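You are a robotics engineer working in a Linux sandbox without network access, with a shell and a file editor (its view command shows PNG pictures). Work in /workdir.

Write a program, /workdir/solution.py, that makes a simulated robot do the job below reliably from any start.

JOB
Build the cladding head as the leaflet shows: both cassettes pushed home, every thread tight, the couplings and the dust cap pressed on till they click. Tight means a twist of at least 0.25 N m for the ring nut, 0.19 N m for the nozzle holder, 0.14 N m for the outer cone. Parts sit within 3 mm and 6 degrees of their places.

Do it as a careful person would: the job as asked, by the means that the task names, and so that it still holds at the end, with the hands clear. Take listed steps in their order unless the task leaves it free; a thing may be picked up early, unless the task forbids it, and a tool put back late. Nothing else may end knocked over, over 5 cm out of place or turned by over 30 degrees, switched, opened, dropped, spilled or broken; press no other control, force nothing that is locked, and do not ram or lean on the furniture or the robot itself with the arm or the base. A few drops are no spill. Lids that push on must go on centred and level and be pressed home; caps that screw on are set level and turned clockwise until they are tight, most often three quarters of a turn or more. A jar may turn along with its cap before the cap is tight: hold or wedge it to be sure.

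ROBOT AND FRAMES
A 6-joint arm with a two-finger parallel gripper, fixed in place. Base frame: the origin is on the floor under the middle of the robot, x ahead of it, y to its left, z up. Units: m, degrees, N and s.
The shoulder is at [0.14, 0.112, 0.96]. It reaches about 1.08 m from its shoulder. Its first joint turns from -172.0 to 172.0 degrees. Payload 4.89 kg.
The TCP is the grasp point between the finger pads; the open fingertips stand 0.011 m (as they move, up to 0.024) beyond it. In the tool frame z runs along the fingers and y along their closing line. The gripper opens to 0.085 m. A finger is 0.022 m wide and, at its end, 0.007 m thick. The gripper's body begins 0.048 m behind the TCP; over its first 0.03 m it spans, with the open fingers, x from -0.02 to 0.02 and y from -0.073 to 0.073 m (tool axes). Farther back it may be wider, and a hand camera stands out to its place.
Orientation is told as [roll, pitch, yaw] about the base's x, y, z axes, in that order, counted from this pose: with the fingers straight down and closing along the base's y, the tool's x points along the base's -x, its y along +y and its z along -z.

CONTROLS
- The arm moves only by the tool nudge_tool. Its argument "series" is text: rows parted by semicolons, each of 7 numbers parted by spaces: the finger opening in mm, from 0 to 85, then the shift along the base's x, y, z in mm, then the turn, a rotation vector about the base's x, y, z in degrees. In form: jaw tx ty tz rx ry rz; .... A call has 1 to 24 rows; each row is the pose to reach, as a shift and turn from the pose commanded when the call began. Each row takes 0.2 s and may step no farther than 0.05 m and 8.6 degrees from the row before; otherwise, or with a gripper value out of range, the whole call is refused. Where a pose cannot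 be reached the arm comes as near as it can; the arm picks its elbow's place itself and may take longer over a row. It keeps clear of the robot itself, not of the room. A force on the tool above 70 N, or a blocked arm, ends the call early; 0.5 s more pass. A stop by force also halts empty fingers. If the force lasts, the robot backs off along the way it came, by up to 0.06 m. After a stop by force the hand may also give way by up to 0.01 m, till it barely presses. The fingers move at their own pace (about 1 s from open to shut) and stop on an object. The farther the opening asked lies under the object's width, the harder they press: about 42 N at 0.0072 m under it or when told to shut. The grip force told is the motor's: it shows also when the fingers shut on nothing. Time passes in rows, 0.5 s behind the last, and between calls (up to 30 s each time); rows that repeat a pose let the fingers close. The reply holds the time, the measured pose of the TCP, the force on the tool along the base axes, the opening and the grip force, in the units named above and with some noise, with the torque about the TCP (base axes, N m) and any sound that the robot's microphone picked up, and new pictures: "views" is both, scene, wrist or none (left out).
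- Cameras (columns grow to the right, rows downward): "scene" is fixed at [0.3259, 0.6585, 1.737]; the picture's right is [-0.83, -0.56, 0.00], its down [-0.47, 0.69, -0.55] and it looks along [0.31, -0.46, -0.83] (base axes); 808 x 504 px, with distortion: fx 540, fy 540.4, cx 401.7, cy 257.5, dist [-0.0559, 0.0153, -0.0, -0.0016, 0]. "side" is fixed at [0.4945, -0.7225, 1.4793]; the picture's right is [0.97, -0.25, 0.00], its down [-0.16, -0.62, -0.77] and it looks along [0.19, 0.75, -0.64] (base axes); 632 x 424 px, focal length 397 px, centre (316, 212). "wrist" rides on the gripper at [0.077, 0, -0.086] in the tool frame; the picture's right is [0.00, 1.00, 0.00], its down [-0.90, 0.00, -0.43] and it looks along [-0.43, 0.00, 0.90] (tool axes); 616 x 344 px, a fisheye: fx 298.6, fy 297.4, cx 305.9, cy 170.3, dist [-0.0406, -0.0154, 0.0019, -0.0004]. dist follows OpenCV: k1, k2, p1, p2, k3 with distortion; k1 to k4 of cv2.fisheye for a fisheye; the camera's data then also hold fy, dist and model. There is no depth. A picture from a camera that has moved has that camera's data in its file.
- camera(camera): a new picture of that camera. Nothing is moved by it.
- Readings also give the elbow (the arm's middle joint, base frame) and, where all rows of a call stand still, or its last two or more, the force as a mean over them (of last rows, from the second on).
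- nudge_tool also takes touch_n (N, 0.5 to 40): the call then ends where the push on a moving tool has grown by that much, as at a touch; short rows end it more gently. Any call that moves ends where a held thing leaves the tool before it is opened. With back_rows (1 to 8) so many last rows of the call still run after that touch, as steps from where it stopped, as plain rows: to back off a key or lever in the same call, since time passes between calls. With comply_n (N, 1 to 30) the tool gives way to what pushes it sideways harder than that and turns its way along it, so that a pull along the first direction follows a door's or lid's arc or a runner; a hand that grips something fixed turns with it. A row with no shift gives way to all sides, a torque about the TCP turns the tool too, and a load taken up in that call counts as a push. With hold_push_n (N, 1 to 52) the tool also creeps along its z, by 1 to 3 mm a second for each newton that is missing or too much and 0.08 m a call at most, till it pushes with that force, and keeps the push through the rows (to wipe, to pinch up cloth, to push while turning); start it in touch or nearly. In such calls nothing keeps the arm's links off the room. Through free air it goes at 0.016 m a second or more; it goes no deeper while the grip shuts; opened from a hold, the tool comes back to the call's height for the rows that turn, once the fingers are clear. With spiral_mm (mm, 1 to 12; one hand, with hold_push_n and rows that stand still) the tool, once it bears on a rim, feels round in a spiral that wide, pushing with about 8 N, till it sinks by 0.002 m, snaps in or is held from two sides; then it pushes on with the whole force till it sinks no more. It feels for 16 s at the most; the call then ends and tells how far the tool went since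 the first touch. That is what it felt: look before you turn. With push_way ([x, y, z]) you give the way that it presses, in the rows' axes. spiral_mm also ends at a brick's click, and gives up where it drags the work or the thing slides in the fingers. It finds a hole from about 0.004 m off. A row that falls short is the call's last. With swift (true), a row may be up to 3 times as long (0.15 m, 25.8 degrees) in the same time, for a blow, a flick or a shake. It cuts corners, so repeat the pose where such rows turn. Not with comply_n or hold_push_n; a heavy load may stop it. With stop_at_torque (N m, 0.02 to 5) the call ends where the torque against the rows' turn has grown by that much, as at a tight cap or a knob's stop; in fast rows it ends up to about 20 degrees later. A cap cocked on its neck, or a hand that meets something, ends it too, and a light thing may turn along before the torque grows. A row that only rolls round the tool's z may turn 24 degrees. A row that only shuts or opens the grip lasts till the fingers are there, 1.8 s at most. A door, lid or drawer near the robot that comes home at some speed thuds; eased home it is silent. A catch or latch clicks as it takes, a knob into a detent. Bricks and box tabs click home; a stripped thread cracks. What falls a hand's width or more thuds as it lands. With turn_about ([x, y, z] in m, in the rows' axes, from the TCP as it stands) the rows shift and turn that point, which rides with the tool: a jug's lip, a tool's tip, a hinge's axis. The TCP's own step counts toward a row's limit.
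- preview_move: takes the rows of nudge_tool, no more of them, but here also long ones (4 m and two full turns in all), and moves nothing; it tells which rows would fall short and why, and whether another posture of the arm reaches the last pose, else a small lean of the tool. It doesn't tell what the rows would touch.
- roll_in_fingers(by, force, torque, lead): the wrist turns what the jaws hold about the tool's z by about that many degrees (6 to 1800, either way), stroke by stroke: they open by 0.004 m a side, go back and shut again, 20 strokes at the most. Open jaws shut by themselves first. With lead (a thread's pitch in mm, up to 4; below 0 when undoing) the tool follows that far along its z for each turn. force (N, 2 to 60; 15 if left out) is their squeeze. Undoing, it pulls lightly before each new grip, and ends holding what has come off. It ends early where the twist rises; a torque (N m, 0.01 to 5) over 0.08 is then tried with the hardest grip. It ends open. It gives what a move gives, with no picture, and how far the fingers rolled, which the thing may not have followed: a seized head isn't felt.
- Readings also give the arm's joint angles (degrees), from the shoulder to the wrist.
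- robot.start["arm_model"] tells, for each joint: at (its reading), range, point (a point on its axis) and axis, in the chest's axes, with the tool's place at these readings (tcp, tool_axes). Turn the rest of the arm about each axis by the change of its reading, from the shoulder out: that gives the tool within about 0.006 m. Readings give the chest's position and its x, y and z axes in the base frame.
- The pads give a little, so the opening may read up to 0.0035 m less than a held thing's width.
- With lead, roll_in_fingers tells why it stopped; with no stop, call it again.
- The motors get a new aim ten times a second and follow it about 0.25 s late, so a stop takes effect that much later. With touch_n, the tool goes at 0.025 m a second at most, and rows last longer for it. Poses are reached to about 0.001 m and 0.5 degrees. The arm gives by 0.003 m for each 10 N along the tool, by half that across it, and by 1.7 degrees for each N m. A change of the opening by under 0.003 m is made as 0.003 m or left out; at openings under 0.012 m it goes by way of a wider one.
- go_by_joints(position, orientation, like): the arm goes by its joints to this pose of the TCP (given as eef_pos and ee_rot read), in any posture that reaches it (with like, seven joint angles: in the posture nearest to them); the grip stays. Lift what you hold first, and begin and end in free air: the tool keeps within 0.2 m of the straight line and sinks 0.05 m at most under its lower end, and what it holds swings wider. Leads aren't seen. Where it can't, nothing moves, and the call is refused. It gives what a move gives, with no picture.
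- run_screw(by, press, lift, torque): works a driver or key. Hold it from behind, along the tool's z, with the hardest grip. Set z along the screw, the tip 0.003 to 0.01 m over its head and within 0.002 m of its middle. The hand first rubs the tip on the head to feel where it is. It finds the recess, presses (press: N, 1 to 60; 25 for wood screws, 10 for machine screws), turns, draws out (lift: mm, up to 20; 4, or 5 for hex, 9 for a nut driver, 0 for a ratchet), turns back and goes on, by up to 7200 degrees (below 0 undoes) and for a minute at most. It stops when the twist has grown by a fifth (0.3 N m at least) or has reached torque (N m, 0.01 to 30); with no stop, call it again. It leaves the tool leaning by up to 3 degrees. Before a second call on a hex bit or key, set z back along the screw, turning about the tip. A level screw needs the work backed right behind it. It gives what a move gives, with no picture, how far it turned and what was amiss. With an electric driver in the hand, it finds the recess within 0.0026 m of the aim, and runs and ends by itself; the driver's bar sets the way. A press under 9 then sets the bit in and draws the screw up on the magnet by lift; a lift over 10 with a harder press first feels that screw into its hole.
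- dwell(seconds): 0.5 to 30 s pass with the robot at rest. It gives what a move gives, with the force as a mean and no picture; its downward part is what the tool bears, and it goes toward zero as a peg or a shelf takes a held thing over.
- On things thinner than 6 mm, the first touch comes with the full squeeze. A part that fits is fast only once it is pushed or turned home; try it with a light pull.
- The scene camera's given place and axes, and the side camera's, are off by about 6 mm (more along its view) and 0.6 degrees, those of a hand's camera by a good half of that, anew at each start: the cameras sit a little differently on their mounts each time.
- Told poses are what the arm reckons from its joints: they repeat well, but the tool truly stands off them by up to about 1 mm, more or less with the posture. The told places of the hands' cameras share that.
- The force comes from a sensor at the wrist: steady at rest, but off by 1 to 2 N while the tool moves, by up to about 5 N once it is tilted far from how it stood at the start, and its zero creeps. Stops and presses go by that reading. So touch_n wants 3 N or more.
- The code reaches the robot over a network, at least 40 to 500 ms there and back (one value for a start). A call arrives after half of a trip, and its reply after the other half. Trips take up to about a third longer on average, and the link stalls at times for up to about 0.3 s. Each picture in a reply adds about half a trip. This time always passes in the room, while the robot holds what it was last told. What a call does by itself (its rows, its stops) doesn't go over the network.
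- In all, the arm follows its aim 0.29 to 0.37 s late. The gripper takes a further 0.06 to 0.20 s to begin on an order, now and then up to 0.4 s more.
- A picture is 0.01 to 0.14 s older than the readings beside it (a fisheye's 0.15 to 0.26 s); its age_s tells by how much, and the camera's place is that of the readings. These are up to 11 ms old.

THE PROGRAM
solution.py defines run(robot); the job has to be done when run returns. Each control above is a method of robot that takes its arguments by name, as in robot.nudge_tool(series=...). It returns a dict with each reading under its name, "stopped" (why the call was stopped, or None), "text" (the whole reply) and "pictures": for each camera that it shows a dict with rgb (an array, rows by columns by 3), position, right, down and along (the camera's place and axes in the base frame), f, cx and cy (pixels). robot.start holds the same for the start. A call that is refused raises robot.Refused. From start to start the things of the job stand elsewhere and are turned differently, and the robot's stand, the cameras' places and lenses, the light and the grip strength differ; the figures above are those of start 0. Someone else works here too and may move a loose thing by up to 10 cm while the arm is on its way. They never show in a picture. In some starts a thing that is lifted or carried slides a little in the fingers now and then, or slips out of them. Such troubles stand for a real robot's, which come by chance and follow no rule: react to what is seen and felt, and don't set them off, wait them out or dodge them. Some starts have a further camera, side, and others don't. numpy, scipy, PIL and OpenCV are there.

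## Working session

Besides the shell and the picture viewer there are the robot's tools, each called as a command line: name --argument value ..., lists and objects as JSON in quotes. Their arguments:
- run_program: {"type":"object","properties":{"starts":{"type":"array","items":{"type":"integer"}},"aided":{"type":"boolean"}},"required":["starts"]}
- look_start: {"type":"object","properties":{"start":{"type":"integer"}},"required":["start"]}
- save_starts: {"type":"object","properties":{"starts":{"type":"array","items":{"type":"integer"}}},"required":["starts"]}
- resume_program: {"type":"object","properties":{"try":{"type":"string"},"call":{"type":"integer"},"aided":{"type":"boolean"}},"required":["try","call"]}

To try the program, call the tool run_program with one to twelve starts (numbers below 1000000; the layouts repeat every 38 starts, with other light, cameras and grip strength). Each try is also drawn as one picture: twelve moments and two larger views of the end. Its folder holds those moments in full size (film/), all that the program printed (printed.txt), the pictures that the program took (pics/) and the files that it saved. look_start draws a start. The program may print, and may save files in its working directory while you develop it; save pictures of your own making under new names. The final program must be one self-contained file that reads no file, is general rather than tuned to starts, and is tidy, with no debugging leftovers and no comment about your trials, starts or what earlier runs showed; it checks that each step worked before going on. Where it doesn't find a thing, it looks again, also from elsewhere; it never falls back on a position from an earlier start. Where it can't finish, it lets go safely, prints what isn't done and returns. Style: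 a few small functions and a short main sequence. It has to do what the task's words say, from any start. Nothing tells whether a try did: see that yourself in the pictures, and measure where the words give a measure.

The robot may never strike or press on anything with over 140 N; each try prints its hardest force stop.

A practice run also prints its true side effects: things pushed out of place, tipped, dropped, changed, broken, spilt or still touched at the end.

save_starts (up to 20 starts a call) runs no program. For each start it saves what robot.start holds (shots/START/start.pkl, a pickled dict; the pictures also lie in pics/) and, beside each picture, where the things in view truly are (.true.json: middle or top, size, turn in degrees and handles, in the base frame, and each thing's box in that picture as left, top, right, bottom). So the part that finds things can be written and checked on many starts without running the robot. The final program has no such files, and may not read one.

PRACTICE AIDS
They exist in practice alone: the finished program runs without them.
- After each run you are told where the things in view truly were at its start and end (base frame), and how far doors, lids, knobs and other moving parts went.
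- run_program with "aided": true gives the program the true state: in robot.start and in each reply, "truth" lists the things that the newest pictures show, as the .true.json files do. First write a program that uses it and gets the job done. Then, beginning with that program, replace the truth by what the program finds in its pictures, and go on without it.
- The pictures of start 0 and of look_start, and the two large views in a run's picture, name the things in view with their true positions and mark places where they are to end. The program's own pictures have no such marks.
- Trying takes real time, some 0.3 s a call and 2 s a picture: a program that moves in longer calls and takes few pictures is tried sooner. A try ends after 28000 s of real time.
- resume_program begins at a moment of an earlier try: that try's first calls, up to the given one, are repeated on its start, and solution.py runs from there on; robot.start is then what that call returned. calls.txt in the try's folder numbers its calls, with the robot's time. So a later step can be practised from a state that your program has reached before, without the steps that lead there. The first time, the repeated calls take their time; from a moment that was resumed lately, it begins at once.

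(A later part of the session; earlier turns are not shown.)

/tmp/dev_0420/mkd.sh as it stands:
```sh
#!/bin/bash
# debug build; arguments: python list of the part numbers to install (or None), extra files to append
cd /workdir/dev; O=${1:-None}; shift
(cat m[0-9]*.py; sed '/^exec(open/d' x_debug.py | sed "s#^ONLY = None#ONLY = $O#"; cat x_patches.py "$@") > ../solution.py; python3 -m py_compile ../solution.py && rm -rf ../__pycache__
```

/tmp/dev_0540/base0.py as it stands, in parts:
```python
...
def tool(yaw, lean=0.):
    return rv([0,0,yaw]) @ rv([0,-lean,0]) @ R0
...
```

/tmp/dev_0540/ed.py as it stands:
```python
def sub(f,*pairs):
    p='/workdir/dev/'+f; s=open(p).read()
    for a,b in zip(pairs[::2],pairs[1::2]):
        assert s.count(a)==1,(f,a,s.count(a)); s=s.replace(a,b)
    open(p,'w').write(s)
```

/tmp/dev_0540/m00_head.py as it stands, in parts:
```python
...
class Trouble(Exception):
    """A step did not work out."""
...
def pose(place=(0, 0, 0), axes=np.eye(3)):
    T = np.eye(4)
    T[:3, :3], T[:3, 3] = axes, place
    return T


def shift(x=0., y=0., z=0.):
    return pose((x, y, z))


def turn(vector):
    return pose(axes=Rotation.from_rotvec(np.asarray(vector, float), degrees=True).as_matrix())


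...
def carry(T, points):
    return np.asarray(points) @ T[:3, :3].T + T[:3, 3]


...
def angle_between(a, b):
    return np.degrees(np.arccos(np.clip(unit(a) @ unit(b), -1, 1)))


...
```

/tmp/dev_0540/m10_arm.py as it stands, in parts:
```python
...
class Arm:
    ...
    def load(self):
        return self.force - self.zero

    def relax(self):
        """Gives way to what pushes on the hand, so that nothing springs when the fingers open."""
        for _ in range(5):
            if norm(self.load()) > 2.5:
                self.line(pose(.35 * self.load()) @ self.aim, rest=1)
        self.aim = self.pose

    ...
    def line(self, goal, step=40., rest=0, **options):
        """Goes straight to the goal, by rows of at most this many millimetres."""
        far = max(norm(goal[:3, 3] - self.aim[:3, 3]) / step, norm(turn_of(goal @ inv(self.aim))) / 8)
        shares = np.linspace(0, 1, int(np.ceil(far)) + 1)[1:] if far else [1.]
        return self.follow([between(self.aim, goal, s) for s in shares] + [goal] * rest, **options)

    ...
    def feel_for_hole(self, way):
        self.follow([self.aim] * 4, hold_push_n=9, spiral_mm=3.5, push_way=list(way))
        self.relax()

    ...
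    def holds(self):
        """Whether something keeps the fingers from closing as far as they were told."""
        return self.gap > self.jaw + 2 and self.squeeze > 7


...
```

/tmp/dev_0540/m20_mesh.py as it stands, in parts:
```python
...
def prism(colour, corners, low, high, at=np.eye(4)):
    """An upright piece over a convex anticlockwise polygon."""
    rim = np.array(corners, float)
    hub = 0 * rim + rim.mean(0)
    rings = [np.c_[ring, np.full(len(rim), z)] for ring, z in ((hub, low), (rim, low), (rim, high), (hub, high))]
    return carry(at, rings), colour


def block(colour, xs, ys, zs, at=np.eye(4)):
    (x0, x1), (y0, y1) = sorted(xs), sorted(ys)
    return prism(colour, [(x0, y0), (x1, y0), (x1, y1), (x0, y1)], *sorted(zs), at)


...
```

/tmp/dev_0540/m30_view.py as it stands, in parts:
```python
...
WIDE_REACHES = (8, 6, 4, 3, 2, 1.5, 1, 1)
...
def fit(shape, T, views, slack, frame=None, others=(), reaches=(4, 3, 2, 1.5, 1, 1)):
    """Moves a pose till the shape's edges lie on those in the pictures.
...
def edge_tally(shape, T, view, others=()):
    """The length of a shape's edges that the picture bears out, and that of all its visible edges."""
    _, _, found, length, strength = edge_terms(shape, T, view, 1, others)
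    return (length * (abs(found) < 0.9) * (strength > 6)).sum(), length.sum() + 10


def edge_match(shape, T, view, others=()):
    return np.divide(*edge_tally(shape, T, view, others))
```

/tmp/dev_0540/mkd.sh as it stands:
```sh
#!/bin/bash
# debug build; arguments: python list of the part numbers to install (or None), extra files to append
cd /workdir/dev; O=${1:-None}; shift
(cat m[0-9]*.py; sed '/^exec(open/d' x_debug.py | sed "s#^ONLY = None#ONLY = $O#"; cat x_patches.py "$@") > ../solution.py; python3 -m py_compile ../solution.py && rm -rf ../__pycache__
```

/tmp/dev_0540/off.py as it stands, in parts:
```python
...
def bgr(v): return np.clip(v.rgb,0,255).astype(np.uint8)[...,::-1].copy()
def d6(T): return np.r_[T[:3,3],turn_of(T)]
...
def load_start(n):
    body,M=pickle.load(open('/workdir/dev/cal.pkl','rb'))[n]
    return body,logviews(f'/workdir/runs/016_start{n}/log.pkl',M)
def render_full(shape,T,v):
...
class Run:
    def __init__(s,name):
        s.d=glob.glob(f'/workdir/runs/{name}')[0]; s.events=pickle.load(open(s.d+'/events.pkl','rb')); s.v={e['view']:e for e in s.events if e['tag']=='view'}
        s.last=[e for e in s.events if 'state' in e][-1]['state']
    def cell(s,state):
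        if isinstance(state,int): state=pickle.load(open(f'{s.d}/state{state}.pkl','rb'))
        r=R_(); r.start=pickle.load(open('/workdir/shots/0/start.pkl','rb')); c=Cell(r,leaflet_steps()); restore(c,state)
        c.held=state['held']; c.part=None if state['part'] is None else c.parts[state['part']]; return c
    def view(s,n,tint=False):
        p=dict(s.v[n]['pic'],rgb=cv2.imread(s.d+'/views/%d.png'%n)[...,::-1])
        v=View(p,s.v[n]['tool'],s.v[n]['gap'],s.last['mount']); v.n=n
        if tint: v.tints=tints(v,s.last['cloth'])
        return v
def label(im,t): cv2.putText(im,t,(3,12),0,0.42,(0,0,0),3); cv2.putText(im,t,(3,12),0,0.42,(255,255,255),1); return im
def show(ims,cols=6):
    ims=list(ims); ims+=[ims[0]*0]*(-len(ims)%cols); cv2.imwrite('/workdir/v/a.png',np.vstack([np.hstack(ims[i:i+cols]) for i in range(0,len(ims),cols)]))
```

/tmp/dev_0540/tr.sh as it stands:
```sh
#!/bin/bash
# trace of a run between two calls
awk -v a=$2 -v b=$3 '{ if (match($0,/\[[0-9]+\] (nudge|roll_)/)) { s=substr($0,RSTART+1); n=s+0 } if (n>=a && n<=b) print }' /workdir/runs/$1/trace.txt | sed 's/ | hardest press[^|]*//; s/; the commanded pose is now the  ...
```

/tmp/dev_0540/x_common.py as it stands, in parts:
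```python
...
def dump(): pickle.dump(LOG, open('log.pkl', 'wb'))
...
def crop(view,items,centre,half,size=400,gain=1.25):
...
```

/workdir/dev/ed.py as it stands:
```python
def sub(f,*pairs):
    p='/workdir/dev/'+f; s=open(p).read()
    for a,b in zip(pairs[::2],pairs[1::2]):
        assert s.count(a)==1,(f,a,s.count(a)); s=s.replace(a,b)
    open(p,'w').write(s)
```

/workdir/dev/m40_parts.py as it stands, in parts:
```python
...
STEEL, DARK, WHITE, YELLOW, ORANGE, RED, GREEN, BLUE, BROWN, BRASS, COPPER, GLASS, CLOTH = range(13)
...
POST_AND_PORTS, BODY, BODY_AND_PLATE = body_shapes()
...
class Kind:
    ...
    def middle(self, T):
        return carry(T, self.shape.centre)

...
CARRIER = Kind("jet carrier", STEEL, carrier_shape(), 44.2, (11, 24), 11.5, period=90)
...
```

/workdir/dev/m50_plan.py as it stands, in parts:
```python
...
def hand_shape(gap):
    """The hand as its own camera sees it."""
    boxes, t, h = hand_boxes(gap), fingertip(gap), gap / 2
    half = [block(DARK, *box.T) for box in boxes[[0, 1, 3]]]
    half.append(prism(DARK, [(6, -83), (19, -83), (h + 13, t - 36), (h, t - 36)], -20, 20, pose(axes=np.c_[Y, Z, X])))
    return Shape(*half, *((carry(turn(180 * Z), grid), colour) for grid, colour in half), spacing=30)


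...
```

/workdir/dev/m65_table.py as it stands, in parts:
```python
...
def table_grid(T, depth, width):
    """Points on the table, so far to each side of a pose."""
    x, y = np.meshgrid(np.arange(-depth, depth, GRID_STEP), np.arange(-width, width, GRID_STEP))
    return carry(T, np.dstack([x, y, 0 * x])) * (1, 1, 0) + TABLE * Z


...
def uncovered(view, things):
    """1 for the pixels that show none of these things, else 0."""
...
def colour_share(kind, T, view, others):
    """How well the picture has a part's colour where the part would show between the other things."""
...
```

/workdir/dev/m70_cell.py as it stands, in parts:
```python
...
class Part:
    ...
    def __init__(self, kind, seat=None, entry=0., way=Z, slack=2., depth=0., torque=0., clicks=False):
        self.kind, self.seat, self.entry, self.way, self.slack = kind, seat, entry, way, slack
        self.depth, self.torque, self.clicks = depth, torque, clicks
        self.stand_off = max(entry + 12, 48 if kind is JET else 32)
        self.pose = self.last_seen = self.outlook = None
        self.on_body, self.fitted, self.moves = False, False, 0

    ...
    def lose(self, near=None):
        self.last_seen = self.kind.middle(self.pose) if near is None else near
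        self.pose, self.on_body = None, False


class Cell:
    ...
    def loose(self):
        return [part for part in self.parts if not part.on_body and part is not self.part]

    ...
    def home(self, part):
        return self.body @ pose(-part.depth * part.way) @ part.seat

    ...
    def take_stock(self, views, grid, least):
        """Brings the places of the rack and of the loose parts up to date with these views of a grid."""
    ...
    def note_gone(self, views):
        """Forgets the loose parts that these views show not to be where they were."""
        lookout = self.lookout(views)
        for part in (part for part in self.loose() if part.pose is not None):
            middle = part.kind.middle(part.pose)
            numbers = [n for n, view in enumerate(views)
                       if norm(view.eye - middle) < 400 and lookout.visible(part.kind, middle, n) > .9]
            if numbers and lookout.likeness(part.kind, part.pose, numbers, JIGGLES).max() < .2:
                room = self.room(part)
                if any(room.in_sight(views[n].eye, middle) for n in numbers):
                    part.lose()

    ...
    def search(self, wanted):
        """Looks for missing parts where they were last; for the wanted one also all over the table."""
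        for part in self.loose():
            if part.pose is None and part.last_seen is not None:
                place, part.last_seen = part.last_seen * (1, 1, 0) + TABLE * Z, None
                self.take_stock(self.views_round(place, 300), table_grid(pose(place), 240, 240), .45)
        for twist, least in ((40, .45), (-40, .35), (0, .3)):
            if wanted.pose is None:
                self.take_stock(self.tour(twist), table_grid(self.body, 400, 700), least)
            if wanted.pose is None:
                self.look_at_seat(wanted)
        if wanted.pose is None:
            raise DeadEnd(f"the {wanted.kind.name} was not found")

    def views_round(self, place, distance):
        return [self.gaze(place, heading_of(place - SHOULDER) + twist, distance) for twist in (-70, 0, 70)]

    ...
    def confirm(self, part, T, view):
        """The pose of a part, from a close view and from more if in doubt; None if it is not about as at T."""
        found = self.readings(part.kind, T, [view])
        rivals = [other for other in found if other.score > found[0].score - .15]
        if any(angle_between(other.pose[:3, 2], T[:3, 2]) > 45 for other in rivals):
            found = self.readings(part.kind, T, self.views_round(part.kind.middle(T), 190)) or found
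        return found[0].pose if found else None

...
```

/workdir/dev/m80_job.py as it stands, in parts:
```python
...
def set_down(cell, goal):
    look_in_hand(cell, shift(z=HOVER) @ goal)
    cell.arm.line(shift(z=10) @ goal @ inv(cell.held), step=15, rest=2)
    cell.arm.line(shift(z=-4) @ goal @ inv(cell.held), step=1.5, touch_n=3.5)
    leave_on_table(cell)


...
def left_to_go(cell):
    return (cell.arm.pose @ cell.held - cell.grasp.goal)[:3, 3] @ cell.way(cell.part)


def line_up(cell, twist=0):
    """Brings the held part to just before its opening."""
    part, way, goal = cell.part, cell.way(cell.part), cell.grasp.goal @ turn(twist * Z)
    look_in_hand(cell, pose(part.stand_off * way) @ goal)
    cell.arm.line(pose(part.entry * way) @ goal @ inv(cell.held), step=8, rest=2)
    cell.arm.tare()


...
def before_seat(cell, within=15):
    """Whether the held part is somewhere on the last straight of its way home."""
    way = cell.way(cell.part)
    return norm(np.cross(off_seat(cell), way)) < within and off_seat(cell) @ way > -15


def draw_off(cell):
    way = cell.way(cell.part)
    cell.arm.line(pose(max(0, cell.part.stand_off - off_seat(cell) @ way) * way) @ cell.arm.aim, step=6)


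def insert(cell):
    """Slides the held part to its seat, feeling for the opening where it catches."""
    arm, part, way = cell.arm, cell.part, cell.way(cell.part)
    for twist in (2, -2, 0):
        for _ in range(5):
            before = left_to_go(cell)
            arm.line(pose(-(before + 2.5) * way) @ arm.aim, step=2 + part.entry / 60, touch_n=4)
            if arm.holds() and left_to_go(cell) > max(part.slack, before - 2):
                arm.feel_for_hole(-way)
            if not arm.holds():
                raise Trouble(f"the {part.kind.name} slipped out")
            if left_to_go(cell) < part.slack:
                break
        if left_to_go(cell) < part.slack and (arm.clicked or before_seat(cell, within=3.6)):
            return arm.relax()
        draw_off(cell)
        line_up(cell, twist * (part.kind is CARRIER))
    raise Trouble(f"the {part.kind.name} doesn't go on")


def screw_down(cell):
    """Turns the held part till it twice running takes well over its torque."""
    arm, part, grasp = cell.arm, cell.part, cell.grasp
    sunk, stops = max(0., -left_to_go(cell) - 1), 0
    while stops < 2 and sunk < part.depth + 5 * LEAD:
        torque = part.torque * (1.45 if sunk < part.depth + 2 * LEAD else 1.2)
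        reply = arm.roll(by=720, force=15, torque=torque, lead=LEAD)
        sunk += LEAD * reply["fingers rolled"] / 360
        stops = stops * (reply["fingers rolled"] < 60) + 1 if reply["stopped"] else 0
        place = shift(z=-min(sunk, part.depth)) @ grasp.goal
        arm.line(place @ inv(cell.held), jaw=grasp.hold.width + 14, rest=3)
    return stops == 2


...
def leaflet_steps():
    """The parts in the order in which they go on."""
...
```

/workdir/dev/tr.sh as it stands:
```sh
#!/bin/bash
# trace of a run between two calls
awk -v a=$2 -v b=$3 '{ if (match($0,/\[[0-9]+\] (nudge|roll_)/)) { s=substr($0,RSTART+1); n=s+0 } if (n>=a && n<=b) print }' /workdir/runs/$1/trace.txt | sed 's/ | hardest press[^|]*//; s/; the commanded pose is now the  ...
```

View /workdir/v/a.png

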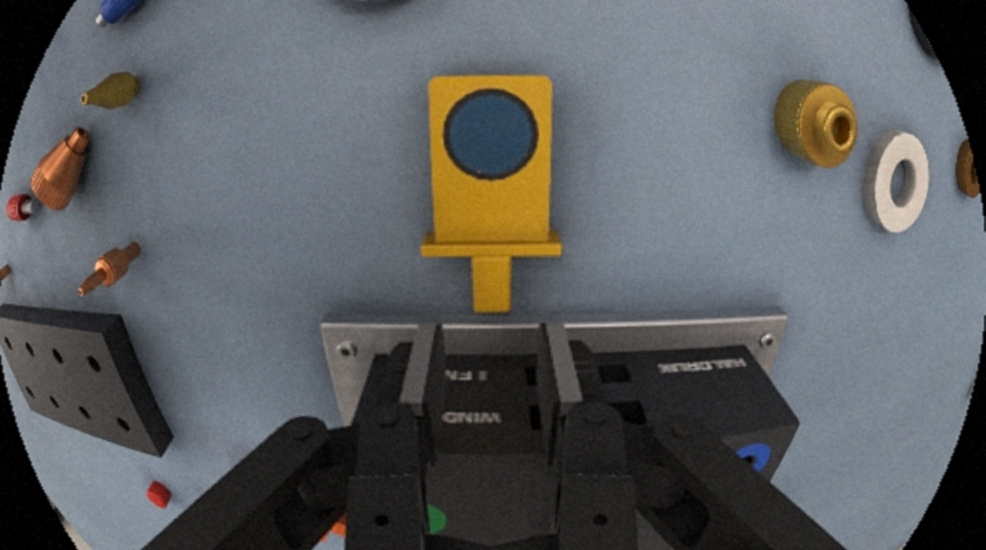

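```bash
cd /workdir; cat > /tmp/h.py <<'E'
exec(open('/workdir/dev/off.py').read())
R=Run('029_start21'); ims=[]
for want in (14,28,44,58,70,85):
    n=min((n for n in R.v if n>14),key=lambda n:abs(R.v[n]['gap']-want)+ (R.v[n]['tool'][2,3]>850)*3); v=R.view(n)
    m=uncovered(v,[]); im=np.clip(bgr(v)*1.8,0,255).astype(np.uint8)
    cs,_=cv2.findContours((m>0).astype(np.uint8),cv2.RETR_LIST,cv2.CHAIN_APPROX_NONE); cv2.drawContours(im,cs,-1,(0,255,0),1)
    ims.append(label(im[150:].copy(),'%d gap %.0f'%(n,R.v[n]['gap'])))
show(ims,2)
E
python3 /tmp/h.py
```

```text
(no output)
```

View /workdir/v/a.png

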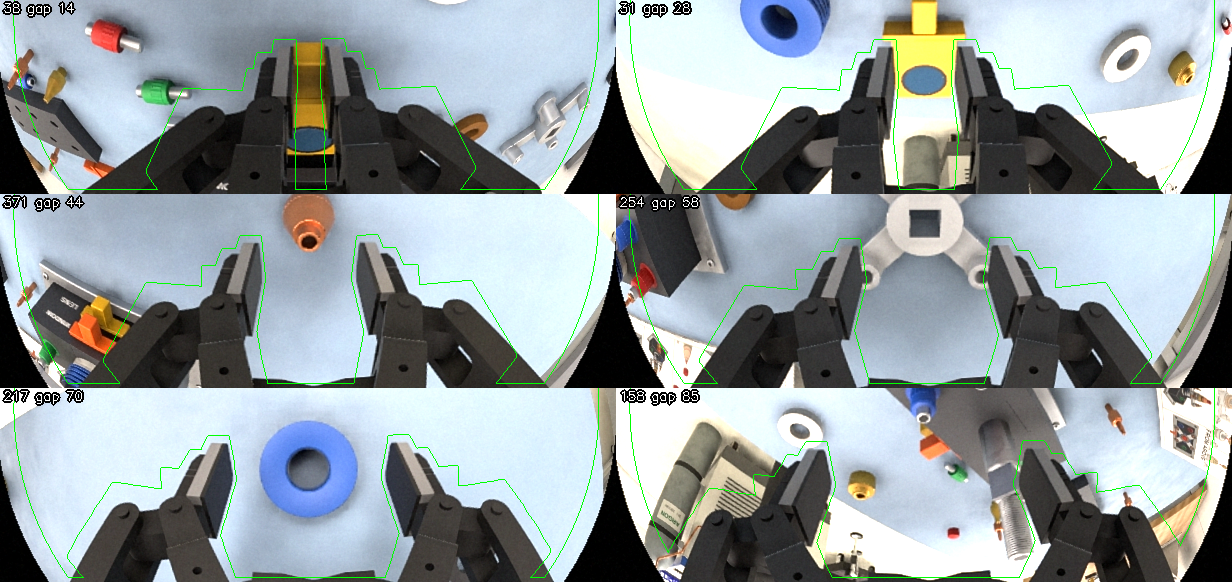

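```bash
cd /workdir; python3 - <<'E'
exec(open('/workdir/dev/ed.py').read())
sub('m50_plan.py',
"""    half = [block(DARK, *box.T) for box in boxes[[0, 1, 3]]]
    half.append(prism(DARK, [(6, -83), (19, -83), (h + 13, t - 36), (h, t - 36)], -20, 20, pose(axes=np.c_[Y, Z, X])))
""","""    across = pose(axes=np.c_[Y, Z, X])
    half = [*(block(DARK, *box.T) for box in boxes[[0, 1, 3]]), block(DARK, (0, 30), (0, 20), (-90, -76)),
            prism(DARK, [(6, -83), (19, -83), (h + 13, t - 36), (h, t - 36)], -20, 20, across),
            prism(DARK, [(40, -80), (66, -80), (66, -68), (h + 33, t - 42), (h + 20, t - 42)], -12, 12, across)]
""")
E
python3 /tmp/h.py
```

```text
(no output)
```

View /workdir/v/a.png

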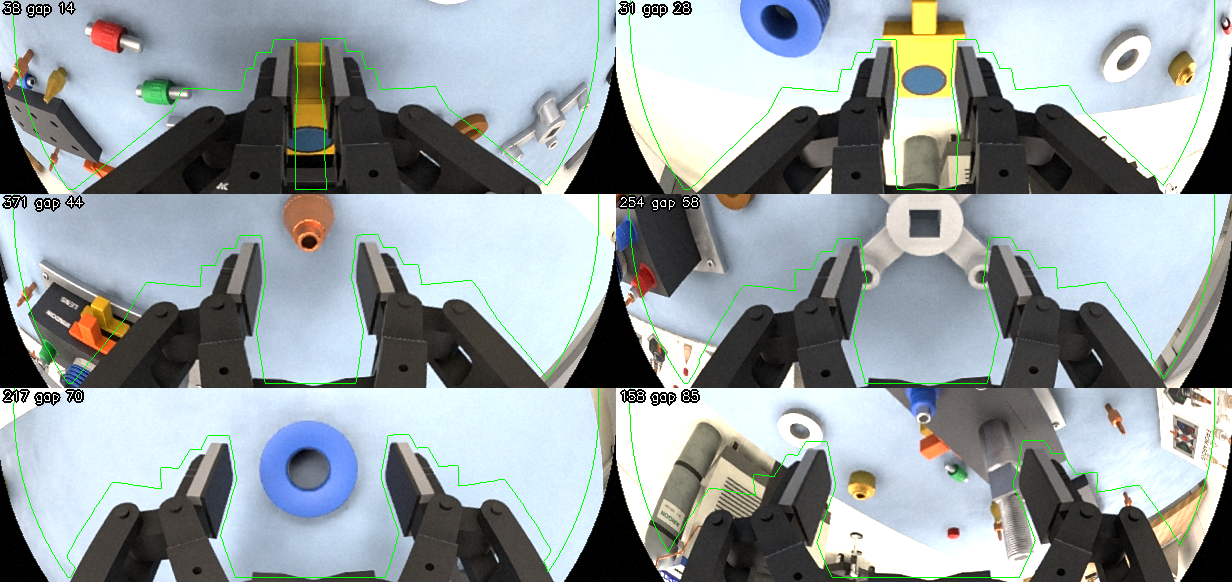

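```bash
cd /workdir; python3 - <<'E'
exec(open('/workdir/dev/ed.py').read())
sub('m50_plan.py',
""", block(DARK, (0, 30), (0, 20), (-90, -76)),
""",""",
""")
sub('m70_cell.py',
"self.on_body, self.fitted, self.moves = False, False, 0","self.on_body, self.fitted, self.moves, self.losses = False, False, 0, 0",
"        self.pose, self.on_body = None, False\n","        self.pose, self.on_body, self.losses = None, False, self.losses + 1\n",
"for part in (part for part in self.loose() if part.pose is not None):","for part in (part for part in self.loose() if part.pose is not None and part.losses < 3):",
'''        """Looks for missing parts where they were last; for the wanted one also all over the table."""
''','''        """Looks for missing parts where they were last; for the wanted one also all over the table.

        If that one keeps going missing, every third search leaves out its last place, which may mislead.
        """
''',
"""                self.take_stock(self.views_round(place, 300), table_grid(pose(place), 240, 240), .45)
""","""                if part is not wanted or part.losses % 3:
                    self.take_stock(self.views_round(place, 300), table_grid(pose(place), 240, 240), .45)
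""",
"        if any(angle_between(other.pose[:3, 2], T[:3, 2]) > 45 for other in rivals):","        if not found or any(angle_between(other.pose[:3, 2], T[:3, 2]) > 45 for other in rivals):")
E
grep -B3 -A8 note_gone runs/028_start11/trace.txt | grep -v "\] nudge" | cut -c1-150 | head -30;  dev/tr.sh 029_start25 84 108 170
```

```text
  confirm window cassette [0.36 0.17 0.  ] [-0.    0.   -0.02] match 0.69 like 0.67
  LOST blue coupling note_gone
  TROUBLE Changed('a neighbour has been moved')
  STOCK of 3 views rack (725 -80 750.0 t0 h0)
  SEARCHED blue coupling (669 86 747.9 t90 h-81)
 PLAN 0.4s window cassette seat 0.65 0.65 5d 5d w 14 open 28 from (529 335 747.5 t0 h-145)
  confirm window cassette [-0.24  0.05 -0.  ] [-0.    0.   -0.05] match 0.68 like 0.68
  LOST blue coupling note_gone
  TROUBLE Changed('a neighbour has been moved')
  STOCK of 3 views rack (725 -70 750.0 t0 h0)
  SEARCHED blue coupling (669 85 747.9 t90 h-86)
 PLAN 0.4s window cassette seat 0.65 0.65 5d 5d w 14 open 28 from (529 335 747.5 t0 h-145)
  confirm window cassette [-0.03 -0.04  0.  ] [-0.    0.   -0.09] match 0.67 like 0.67
  LOST blue coupling note_gone
  TROUBLE Changed('a neighbour has been moved')
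  STOCK of 3 views rack (725 -70 750.0 t0 h0)
  SEARCHED blue coupling (669 85 747.9 t90 h-84)
 PLAN 0.3s window cassette seat 0.65 0.65 5d 5d w 14 open 28 from (529 335 747.5 t0 h-145)
[84] touch_n=6 p [ 600.7 -271.7  767.6] gap 29.9/29.8 g 0 F [ 0.2 -2.3 -2.8] 
[85]  p [ 600.6 -271.6  767.6] gap 15.6/0.00 g 34 F [ 0.6 -2.5 -2.3] 
[86]  p [ 601.3 -272.1  775.3] gap 15.6/0.00 g 34 F [ 0.6 -2.3 -3.3] 
[87]  p [ 601.  -271.9  817.5] gap 15.6/0.00 g 17 F [ 0.3 -2.1 -3.1] 
[88]  p [827.4  65.6 990.2] gap 15.6/0.00 g 33 F [ 0.7 -1.9 -3.4] 
[89]  p [794.9 281.8 864.6] gap 15.6/0.00 g 34 F [ 1.2 -2.8 -3.8] 
in hand [ 0.48  0.01 -0.29  0.02 -2.53  0.02] match 0.52 
[90]  p [794.8 282.1 845.9] gap 15.6/0.00 g 34 F [ 1.1 -2.7 -3.7] 
left 13.7 [-0.06 -0.1  13.66  0.02 -0.4  -0.15]
![91] touch_n=4 p [794.7 282.  842.1] gap 15.6/0.00 g 34 F [ 1.4 -2.3 -2.4] stopped in row 5: touch
left 9.9 [ 0.04 -0.2   9.86  0.02 -0.4  -0.15]
![92] touch_n=4 p [795.  281.9 842.1] gap 15.6/0.00 g 34 F [ 1.2 -2.4 -2.5] stopped in row 2: touch
left 9.9 [ 0.14  0.1   9.86  0.02 -0.4  -0.15]
![93] hold_push_n=9 spiral_mm=3.5 p [794.2 287.8 829.1] gap 15.6/0.00 g 33 F [ 0.6 -2.  -1.9] the tool went since the first touch: [-0.0007, 0.0059, -0.0126] | stopped in
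left -2.0 [-3.93 -1.37 -2.04 -0.52 -3.39 -1.08]
[94]  p [794.3 288.3 863.1] gap 15.6/0.00 g 34 F [ 0.9 -2.6 -4.2] 
[95]  p [794.9 282.4 863.9] gap 15.6/0.00 g 34 F [ 0.7 -2.3 -4.1] 
in hand [-1.45  0.1  -1.38  0.04 -1.46  0.05] match 0.50 CHANGED [-2.8   0.12  0.61  0.   -0.    0.  ]
[96]  p [794.7 280.5 849.7] gap 15.6/0.00 g 34 F [ 1.  -2.6 -3.6] 
left 14.8 [-0.05 -0.16 14.79  0.15  0.    0.  ]
[97] touch_n=4 p [794.7 280.7 831.7] gap 15.6/0.00 g 34 F [ 1.2 -2.7 -4.1] 
left -3.2 [-0.25 -0.23 -3.21  0.09  0.   -0.07]
[98]  p [794.7 280.7 831.9] gap 22.4/22.8 g 0 F [ 1.1 -2.9 -3.7] 
[99]  p [795.1 280.6 871.3] gap 22.4/22.8 g 0 F [ 0.9 -2.5 -3.6] 
[100]  p [795.1 261.6 892.6] gap 0.0/0.00 g 28 F [ 0.   0.7 -0.3] 
[101]  p [794.8 261.5 872.9] gap 0.0/0.00 g 27 F [ 0.1  0.5 -0.4] 
[102] touch_n=4 p [794.9 263.1 853.2] gap 0.0/0.00 g 28 F [0.2 0.6 0.1] 
[103]  p [794.6 263.  897.4] gap 0.0/0.00 g 27 F [ 0.3  0.1 -0.7] 
[104]  p [812.6 279.6 959.5] gap 85.2/85.0 g 0 F [ 0.4  0.1 -1.1] 
[105]  p [810.4 279.  896.3] gap 85.2/85.0 g 0 F [ 0.7  0.4 -1.2] 
[106]  p [800.4 283.9 895.7] gap 85.2/85.0 g 0 F [ 0.3 -0.4 -1.3] 
[107]  p [777.8 278.  895.8] gap 85.2/85.0 g 0 F [ 0.  -0.4 -1.3] 
seated red coupling 3 views 1.21 score 0.56
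LOST red coupling look_at_seat
TROUBLE Trouble('the red coupling did not click')
[108]  p [762.  302.2 925.1] gap 85.2/85.0 g 0 F [ 0.2  0.4 -0.4] 
```

```bash
cd /workdir; dev/tr.sh 029_start25 76 83 170; dev/tr.sh 029_start25 108 125 150; cat > /tmp/h.py <<'E'
exec(open('/workdir/dev/off.py').read())
R=Run('029_start25'); ims=[]
for e in R.events:
    if e['tag']=='hand' and e['view'] in (89,95):
        v=R.view(e['view']); c=R.cell(e['state']); T=v.tool@c.held; k=c.part.kind
        ims+=[label(crop(v,[],k.middle(T),45,400,1.5),str(v.n)),crop(v,[(k.shape,T),(BODY,c.body)],k.middle(T),45,400,1.5)]
for n in (99,106):
    v=R.view(n); ims.append(label(crop(v,[],c.part.kind.middle(c.home(c.part)),50,400,1.5),str(n)))
show([ims[i] for i in (0,1,4,2,3,5)],3)
E
python3 /tmp/h.py
```

```text
[76]  p [ 608.8 -281.1  770.8] gap 22.4/22.8 g 0 F [0.  0.4 0.4] 
[77]  p [ 608.8 -281.2  820.3] gap 22.4/22.8 g 0 F [ 0.3  0.  -0.6] 
confirm red coupling [-4.39 -1.31 -0.  ] [0.   0.   0.01] match 0.70 like 0.75
PLAN 0.3s red coupling seat 0.07 0.07 40d 50u w 16 open 30 from (606 -286 747.9 t90 h107)
[78]  p [ 600.9 -271.7  817.6] gap 29.6/29.8 g 0 F [ 0.5 -2.6 -2.4] 
[79]  p [ 606.3 -281.1  833.7] gap 85.2/85.0 g 0 F [ 0.1  0.3 -0.1] 
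[80]  p [ 601.9 -283.9  832.7] gap 85.2/85.0 g 0 F [-0.1  0.5 -0.1] 
[81]  p [ 602.6 -289.6  833.1] gap 85.2/85.0 g 0 F [-0.3  0.2 -0.2] 
confirm red coupling [-0.27 -0.05  0.  ] [ 0.    0.   -0.01] match 0.76 like 0.59
[82]  p [ 600.8 -271.7  818.2] gap 29.9/29.8 g 0 F [ 0.6 -2.2 -2.8] 
[83]  p [ 600.4 -271.6  787.5] gap 29.9/29.8 g 0 F [ 0.7 -2.1 -2.6] 
[108]  p [762.  302.2 925.1] gap 85.2/85.0 g 0 F [ 0.2  0.4 -0.4] 
[109]  p [ 848.5  168.  1041.9] gap 85.2/85.0 g 0 F [ 0.   0.3 -0.3] 
[110]  p [ 848.4  168.  1041.8] gap 85.2/85.0 g 0 F [-0.2  0.4 -0.5] 
[111]  p [ 847.7  168.  1042.3] gap 85.2/85.0 g 0 F [-0.5  1.  -0.4] 
STOCK of 3 views rack (775 -130 750.0 t0 h0)
SEARCHED red coupling None
[112]  p [ 600.2 -253.5  991.9] gap 85.2/85.0 g 0 F [ 0.3  0.5 -0.2] 
[113]  p [600.1  10.  993.2] gap 85.2/85.0 g 0 F [ 0.3  0.2 -0.2] 
[114]  p [600.9 281.1 992. ] gap 85.2/85.0 g 0 F [ 0.3  0.2 -0.1] 
[115]  p [599.8 545.6 992.4] gap 85.2/85.0 g 0 F [ 0.5 -0.1 -0.2] 
[116]  p [792.7 505.4 962.3] gap 85.2/85.0 g 0 F [-0.3  0.3  0.4] 
[117]  p [ 840.1 -254.1  992.4] gap 85.2/85.0 g 0 F [ 0.1  0.6 -0.1] 
[118]  p [783.2 218.2 955.3] gap 85.2/85.0 g 0 F [-0.1  0.3  0. ] 
[119]  p [783.4 218.1 955.2] gap 85.2/85.0 g 0 F [ 0.1  0.2 -0.2] 
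[120]  p [762.9 215.5 955.1] gap 85.2/85.0 g 0 F [ 0.5  0.2 -0.1] 
[121]  p [755.5 195.8 954.7] gap 85.2/85.0 g 0 F [ 0.2  0.5 -0.1] 
[122]  p [770.  180.4 955.1] gap 85.2/85.0 g 0 F [ 0.1  0.4 -0.5] 
[123]  p [791.1 188.6 954.8] gap 85.2/85.0 g 0 F [ 0.5 -0.2 -0.1] 
STOCK of 11 views rack (775 -130 750.0 t0 h-0)
SEARCHED red coupling (795 260 813.9 t90 h89)
PLAN 0.4s red coupling seat -0.05 -0.05 40d 50u w 16 open 30 from (795 260 813.9 t90 h89)
[124]  p [794.2 243.  929.4] gap 29.9/29.8 g 0 F [ 0.9 -1.  -2.1] 
[125]  p [795.6 274.4 883.7] gap 29.9/29.8 g 0 F [ 0.7 -1.9 -2.6] 
confirm red coupling [ 0.08 -0.43 -0.  ] [ 0.   -0.    0.29] match 0.77 like 0.53
```

View /workdir/v/a.png

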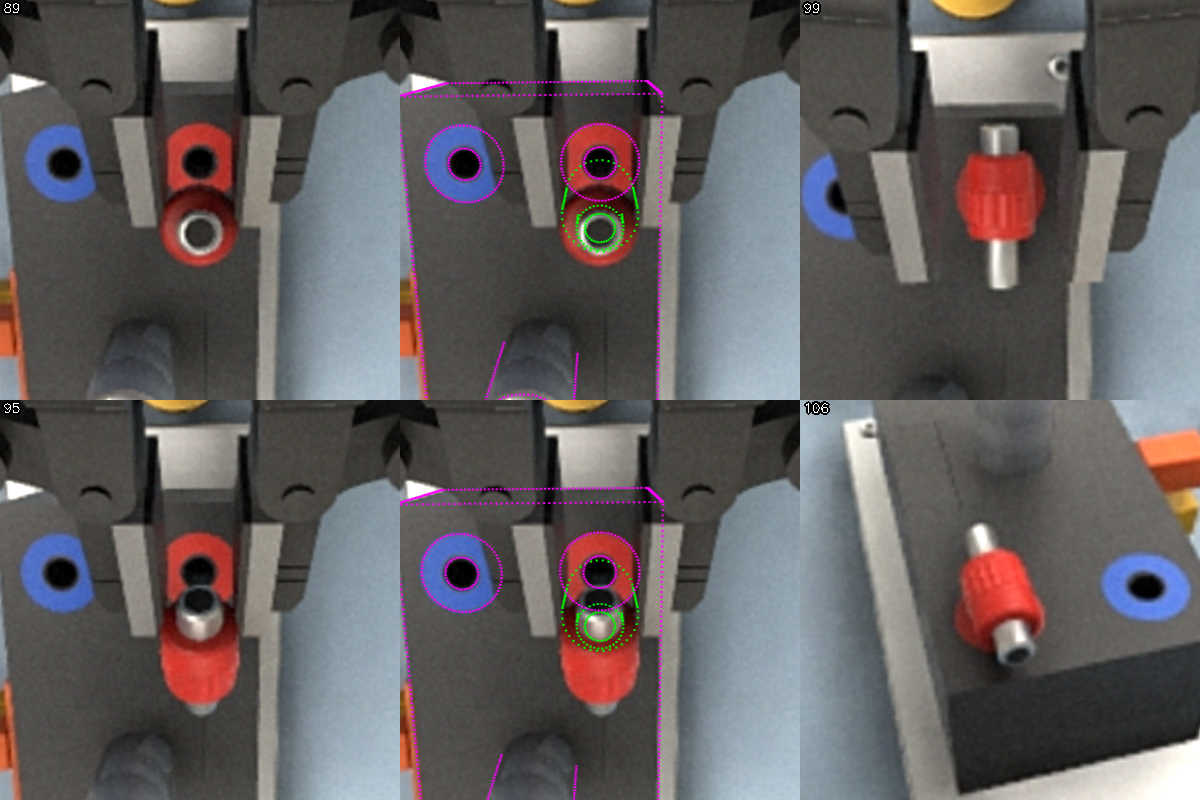

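```bash
cd /workdir; cat > dev/hs2.py <<'E'
exec(open('/workdir/dev/off.py').read())
out=[]
for d in sorted(glob.glob('/workdir/runs/'+sys.argv[1])):
    if not os.path.exists(d+'/events.pkl'): continue
    R=Run(os.path.basename(d))
    for e in R.events:
        if e['tag']!='hand' or 'middle' not in e: continue
        v=R.view(e['view'],True); k=leaflet_steps()[e['state']['part']].kind; A=v.tool@e['before']; frame=v.tool@pose(carry(e['before'],e['middle']))
        rs=[]
        for a in (0,-15,15,-30,30,-45,45):
            G_=frame@turn(a*Y)@inv(frame)@A
            seen=fit(k.shape,G_,[v],np.array([2,.3,2,.5,4 if a else 3,.5]),frame,(),WIDE_REACHES)
            rs.append((edge_match(k.shape,seen,v),colour_share(k,seen,v,[]),*edge_tally(k.shape,seen,v),*d6(inv(frame)@seen@inv(A)@frame)))
        out.append((os.path.basename(d),e['view'],k.name,np.array(rs)))
pickle.dump(out,open(sys.argv[2],'wb'))
E
export OMP_NUM_THREADS=1; (time python3 dev/hs2.py '02[3-6]*' /tmp/hsA.pkl) 2>&1 | tail -4 & (python3 dev/hs2.py '02[89]*' /tmp/hsB.pkl 2>&1 | tail -3); wait
python3 - <<'E'
import pickle,numpy as np
np.set_printoptions(precision=2,suppress=True,linewidth=200)
o=pickle.load(open('/tmp/hsA.pkl','rb'))+pickle.load(open('/tmp/hsB.pkl','rb')); print(len(o))
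L=[]
for r,n,k,a in o:
    s=a[:,0]+a[:,1]/2; far=abs(a[:,8]-a[0,8])>5
    if far.any():
        j=np.flatnonzero(far)[np.argmax(s[far])]; L.append((s[j]-s[0],r,n,k,a[0],a[j]))
L.sort(key=lambda x:-x[0])
for g,r,n,k,a,b in L[:24]: print('%.2f'%g,r,n,k,a[[0,1,4,6,8]],b[[0,1,4,6,8]])
E
```

```text
real	1m24.219s
user	1m21.127s
sys	0m1.041s
575
0.31 026_start9 52 window cassette [ 0.56  0.09 -0.89  0.13  0.15] [ 0.62  0.6  -2.98 -1.1  10.67]
0.24 025_start30 42 lens cassette [0.7  0.5  0.68 0.93 1.4 ] [ 0.76  0.86 -2.98 -3.33 40.43]
0.24 028_start20 35 lens cassette [ 0.62  0.5   0.17 -0.47  0.36] [ 0.69  0.82 -3.93 -3.74 35.94]
0.23 023_start6 307 inner cone [ 0.49  0.72  0.21 -0.05 -0.81] [  0.7    0.77  -0.12   0.21 -15.65]
0.22 025_start36 64 window cassette [ 0.66  0.47  0.93 -1.26  1.34] [ 0.73  0.77 -4.54 -3.57 38.18]
0.22 023_start33 32 lens cassette [ 0.66  0.48  0.06 -0.61  0.62] [ 0.74  0.76 -4.72 -4.08 38.12]
0.22 023_start6 319 inner cone [0.38 0.23 0.21 0.5  0.31] [ 0.53  0.38  0.28 -0.17 15.9 ]
0.21 026_start12 53 window cassette [ 0.47  0.09  0.3  -0.89  1.93] [ 0.54  0.36  1.08  0.97 11.65]
0.17 023_start33 350 dust cap [ 0.49  0.32 -0.12  0.75 -0.2 ] [  0.63   0.39   0.18   0.29 -14.6 ]
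0.14 025_start36 34 lens cassette [ 0.68  0.52  0.85 -1.04  0.62] [ 0.77  0.63 -4.46 -2.94 41.02]
0.14 025_start30 27 lens cassette [0.73 0.5  0.42 0.29 3.58] [ 0.72  0.81 -4.15 -3.18 41.2 ]
0.14 028_start13 34 lens cassette [ 0.78  0.53  0.24 -0.59  0.41] [ 0.78  0.8  -4.21 -3.56 34.78]
0.13 029_start17 452 powder jet [ 0.42  0.17 -0.51 -0.04 -1.03] [ 0.56  0.17  1.38  0.52 16.21]
0.13 026_start12 534 powder jet [ 0.46  0.68 -0.53 -0.55  2.4 ] [ 0.57  0.72  1.35  0.07 -4.92]
0.12 025_start37 21 lens cassette [ 0.57  0.48 -0.54 -0.15  0.35] [ 0.47  0.92 -4.09 -2.97 35.5 ]
0.12 026_start12 558 dust cap [ 0.57  0.5  -1.21  1.73 -4.23] [ 0.68  0.53  1.46 -2.28  7.9 ]
0.12 025_start37 352 powder jet [ 0.45  0.67 -0.67 -0.01  0.24] [ 0.55  0.69  0.63  0.14 -5.09]
0.11 025_start36 376 powder jet [ 0.45  0.6  -0.26 -0.53  2.42] [ 0.52  0.69  0.83  0.1  -9.12]
0.10 023_start36 33 lens cassette [ 0.7   0.51  0.04 -0.35  0.71] [ 0.63  0.87 -4.15 -2.45 44.58]
0.10 026_start9 491 dust cap [ 0.65  0.43 -0.87  1.56 -0.85] [  0.7    0.53   0.37  -0.02 -14.56]
0.10 025_start2 23 lens cassette [ 0.8   0.54  0.42 -0.49  0.65] [ 0.8   0.74 -4.25 -4.1  38.25]
0.10 026_start7 89 red coupling [ 0.77  0.07 -0.25  0.39 -0.25] [ 0.87  0.07 -0.56  1.92 10.76]
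0.09 025_start5 360 powder jet [ 0.56  0.7  -0.55 -0.71  2.11] [  0.59   0.81   0.74  -0.28 -10.09]
0.09 023_start6 408 powder jet [ 0.4   0.6  -0.65 -0.63  2.3 ] [ 0.46  0.66  0.99 -0.12 -7.45]
```

```bash
cd /workdir; python3 - <<'E'
import pickle,numpy as np,glob,re
np.set_printoptions(precision=2,suppress=True,linewidth=200)
o=pickle.load(open('/tmp/hsA.pkl','rb'))+pickle.load(open('/tmp/hsB.pkl','rb'))
for r,n,k,a in o:
    if (r,n) in (('029_start25',89),('029_start25',95),('026_start12',138)): print(r,n); print(a[:,[0,1,2,3,4,6,8]])
# first touches of couplings / caps
import collections
S=collections.defaultdict(list)
for f in sorted(glob.glob('/workdir/runs/02[0-9]*/trace.txt')):
    t=open(f).read()
    for sec in re.split(r'\n(?=== )',t)[1:]:
        name=re.match(r'== \d+ (.*) call',sec)[1]
        for att in re.split(r'\n(?=  in hand)',sec)[1:]:
            ls=re.findall(r'\n   left (\S+)',att)
            if len(ls)<2: continue
            first=re.search(r'\n   left .*\n(.*)',att)[1]
            S[name.split()[-1] if 'ring' not in name and 'cone' not in name else name].append((float(ls[1]),'touch\n' in first+'\n' and 'stopped' in first,'spiral' in att,'TROUBLE' in att,float(ls[-1]),f.split('/')[3]))
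for k,v in S.items():
    a=np.array([x[:5] for x in v],float); print(k,len(v),'no touch',int((a[:,1]==0).sum()),'first left pct',np.percentile(a[:,0],[0,10,50,90,100]),'spirals',int(a[:,2].sum()),'trouble',int(a[:,3].sum()))
print([x for x in S['coupling'] if x[0]>8.5 or not x[1] or x[3]])
E
```

```text
026_start12 138
[[  0.6    0.52 152.84 255.44  -0.52  -0.83  -6.2 ]
 [  0.37   0.5   95.75 260.99  -0.7   -0.31 -12.04]
 [  0.32   0.33  85.82 264.31   0.89   0.34  18.82]
 [  0.33   0.59 101.53 308.45  -0.53  -0.29 -30.08]
 [  0.33   0.46  89.02 270.52  -1.24  -0.62  34.45]
 [  0.33   0.61  95.63 290.38  -0.21   1.2  -40.48]
 [  0.31   0.53  89.44 285.41  -1.73  -0.66  39.87]]
029_start25 89
[[  0.52   0.49 139.3  267.56   0.48  -0.29  -2.53]
 [  0.55   0.47 149.77 272.67  -1.42  -0.19  -9.79]
 [  0.34   0.37  84.35 245.34   0.29  -0.09  19.09]
 [  0.35   0.57  91.96 265.46  -1.07   0.08 -28.28]
 [  0.4    0.41 105.35 266.52  -0.68  -1.    37.08]
 [  0.28   0.59  74.54 268.26  -0.87   0.71 -40.65]
 [  0.33   0.44  87.37 262.12  -0.28  -0.17  40.44]]
029_start25 95
[[  0.5    0.47 129.95 258.83  -1.45  -1.38  -1.46]
 [  0.31   0.47  83.79 269.53   0.36   0.44 -13.5 ]
 [  0.53   0.42 129.15 244.96  -0.07  -0.32  12.85]
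 [  0.3    0.68  85.51 280.83   2.78  -0.28 -35.88]
 [  0.4    0.28 102.21 257.85  -2.37  -1.09  22.65]
 [  0.24   0.69  67.7  277.87   1.5    1.63 -43.08]
 [  0.24   0.53  59.62 253.29  -0.81  -0.32  41.51]]
cassette 63 no touch 0 first left pct [-0.4 -0.1  0.4 56.9 58.3] spirals 12 trouble 2
coupling 104 no touch 1 first left pct [-3.2   5.1   6.2   7.81 11.  ] spirals 103 trouble 3
insulator ring 30 no touch 19 first left pct [-0.3  -0.11  0.2  61.62 62.8 ] spirals 6 trouble 0
jacket 29 no touch 23 first left pct [-0.5  -0.22  0.1  51.32 52.6 ] spirals 4 trouble 0
spacer ring 29 no touch 0 first left pct [-0.3  -0.2   0.1  11.22 30.2 ] spirals 3 trouble 0
carrier 28 no touch 0 first left pct [ 0.3   0.47  0.8  20.5  43.7 ] spirals 6 trouble 0
diffuser 26 no touch 0 first left pct [ 0.    0.05  0.3   0.55 34.8 ] spirals 0 trouble 0
ring nut 26 no touch 0 first left pct [ 0.2   0.3   0.55  0.85 16.  ] spirals 0 trouble 0
holder 26 no touch 0 first left pct [0.   0.15 0.35 0.75 1.8 ] spirals 1 trouble 0
inner cone 26 no touch 1 first left pct [0.1 0.2 0.4 6.5 6.7] spirals 4 trouble 0
outer cone 25 no touch 2 first left pct [-2.1 -1.7 -1.5 -0.4  0.2] spirals 0 trouble 0
jet 101 no touch 5 first left pct [-2.8 -0.2  0.2 13.3 14.9] spirals 12 trouble 0
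cap 25 no touch 0 first left pct [1.4  1.6  1.8  7.22 8.3 ] spirals 4 trouble 0
[(9.1, True, True, True, 2.9, '020_start30'), (8.8, True, True, False, 0.2, '023_start30'), (9.6, True, True, True, -0.9, '026_start12'), (11.0, True, True, False, -0.1, '029_start17'), (9.9, True, True, False, -2.0, '029_start25'), (-3.2, False, False, True, -3.2, '029_start25')]
```

```bash
cd /workdir; python3 - <<'E'
exec(open('/workdir/dev/ed.py').read())
s=open('dev/m80_job.py').read()
a=s.index('def insert(cell)'); b=s.index('def screw_down')
s=s[:a]+'''def work_in(cell):
    """Slides the held part on, feeling for the opening where it catches; True if it gets to its seat."""
    arm, part, way = cell.arm, cell.part, cell.way(cell.part)
    for _ in range(5):
        before = left_to_go(cell)
        touched = not arm.line(pose(-(before + 2.5) * way) @ arm.aim, step=2 + part.entry / 60, touch_n=4)
        if arm.holds() and left_to_go(cell) > max(part.slack, before - 2):
            arm.feel_for_hole(-way)
        if not arm.holds():
            raise Trouble(f"the {part.kind.name} slipped out")
        if left_to_go(cell) < part.slack:
            if not arm.clicked and (not before_seat(cell, within=3.6) or part.clicks and not touched):
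                raise Trouble(f"the {part.kind.name} has swung in the fingers")
            return True
    return False


def insert(cell):
    for twist in (2, -2, 0):
        if work_in(cell):
            return cell.arm.relax()
        draw_off(cell)
        line_up(cell, twist * (cell.part.kind is CARRIER))
    raise Trouble(f"the {cell.part.kind.name} doesn't go on")


'''+s[b:]; open('dev/m80_job.py','w').write(s)
sub('m80_job.py',"cell.arm.line(shift(z=10) @ goal @ inv(cell.held), step=15, rest=2)","cell.arm.line(shift(z=18) @ goal @ inv(cell.held), step=15, rest=2)")
E
dev/mkd.sh None; echo ok
```

```text
ok
```

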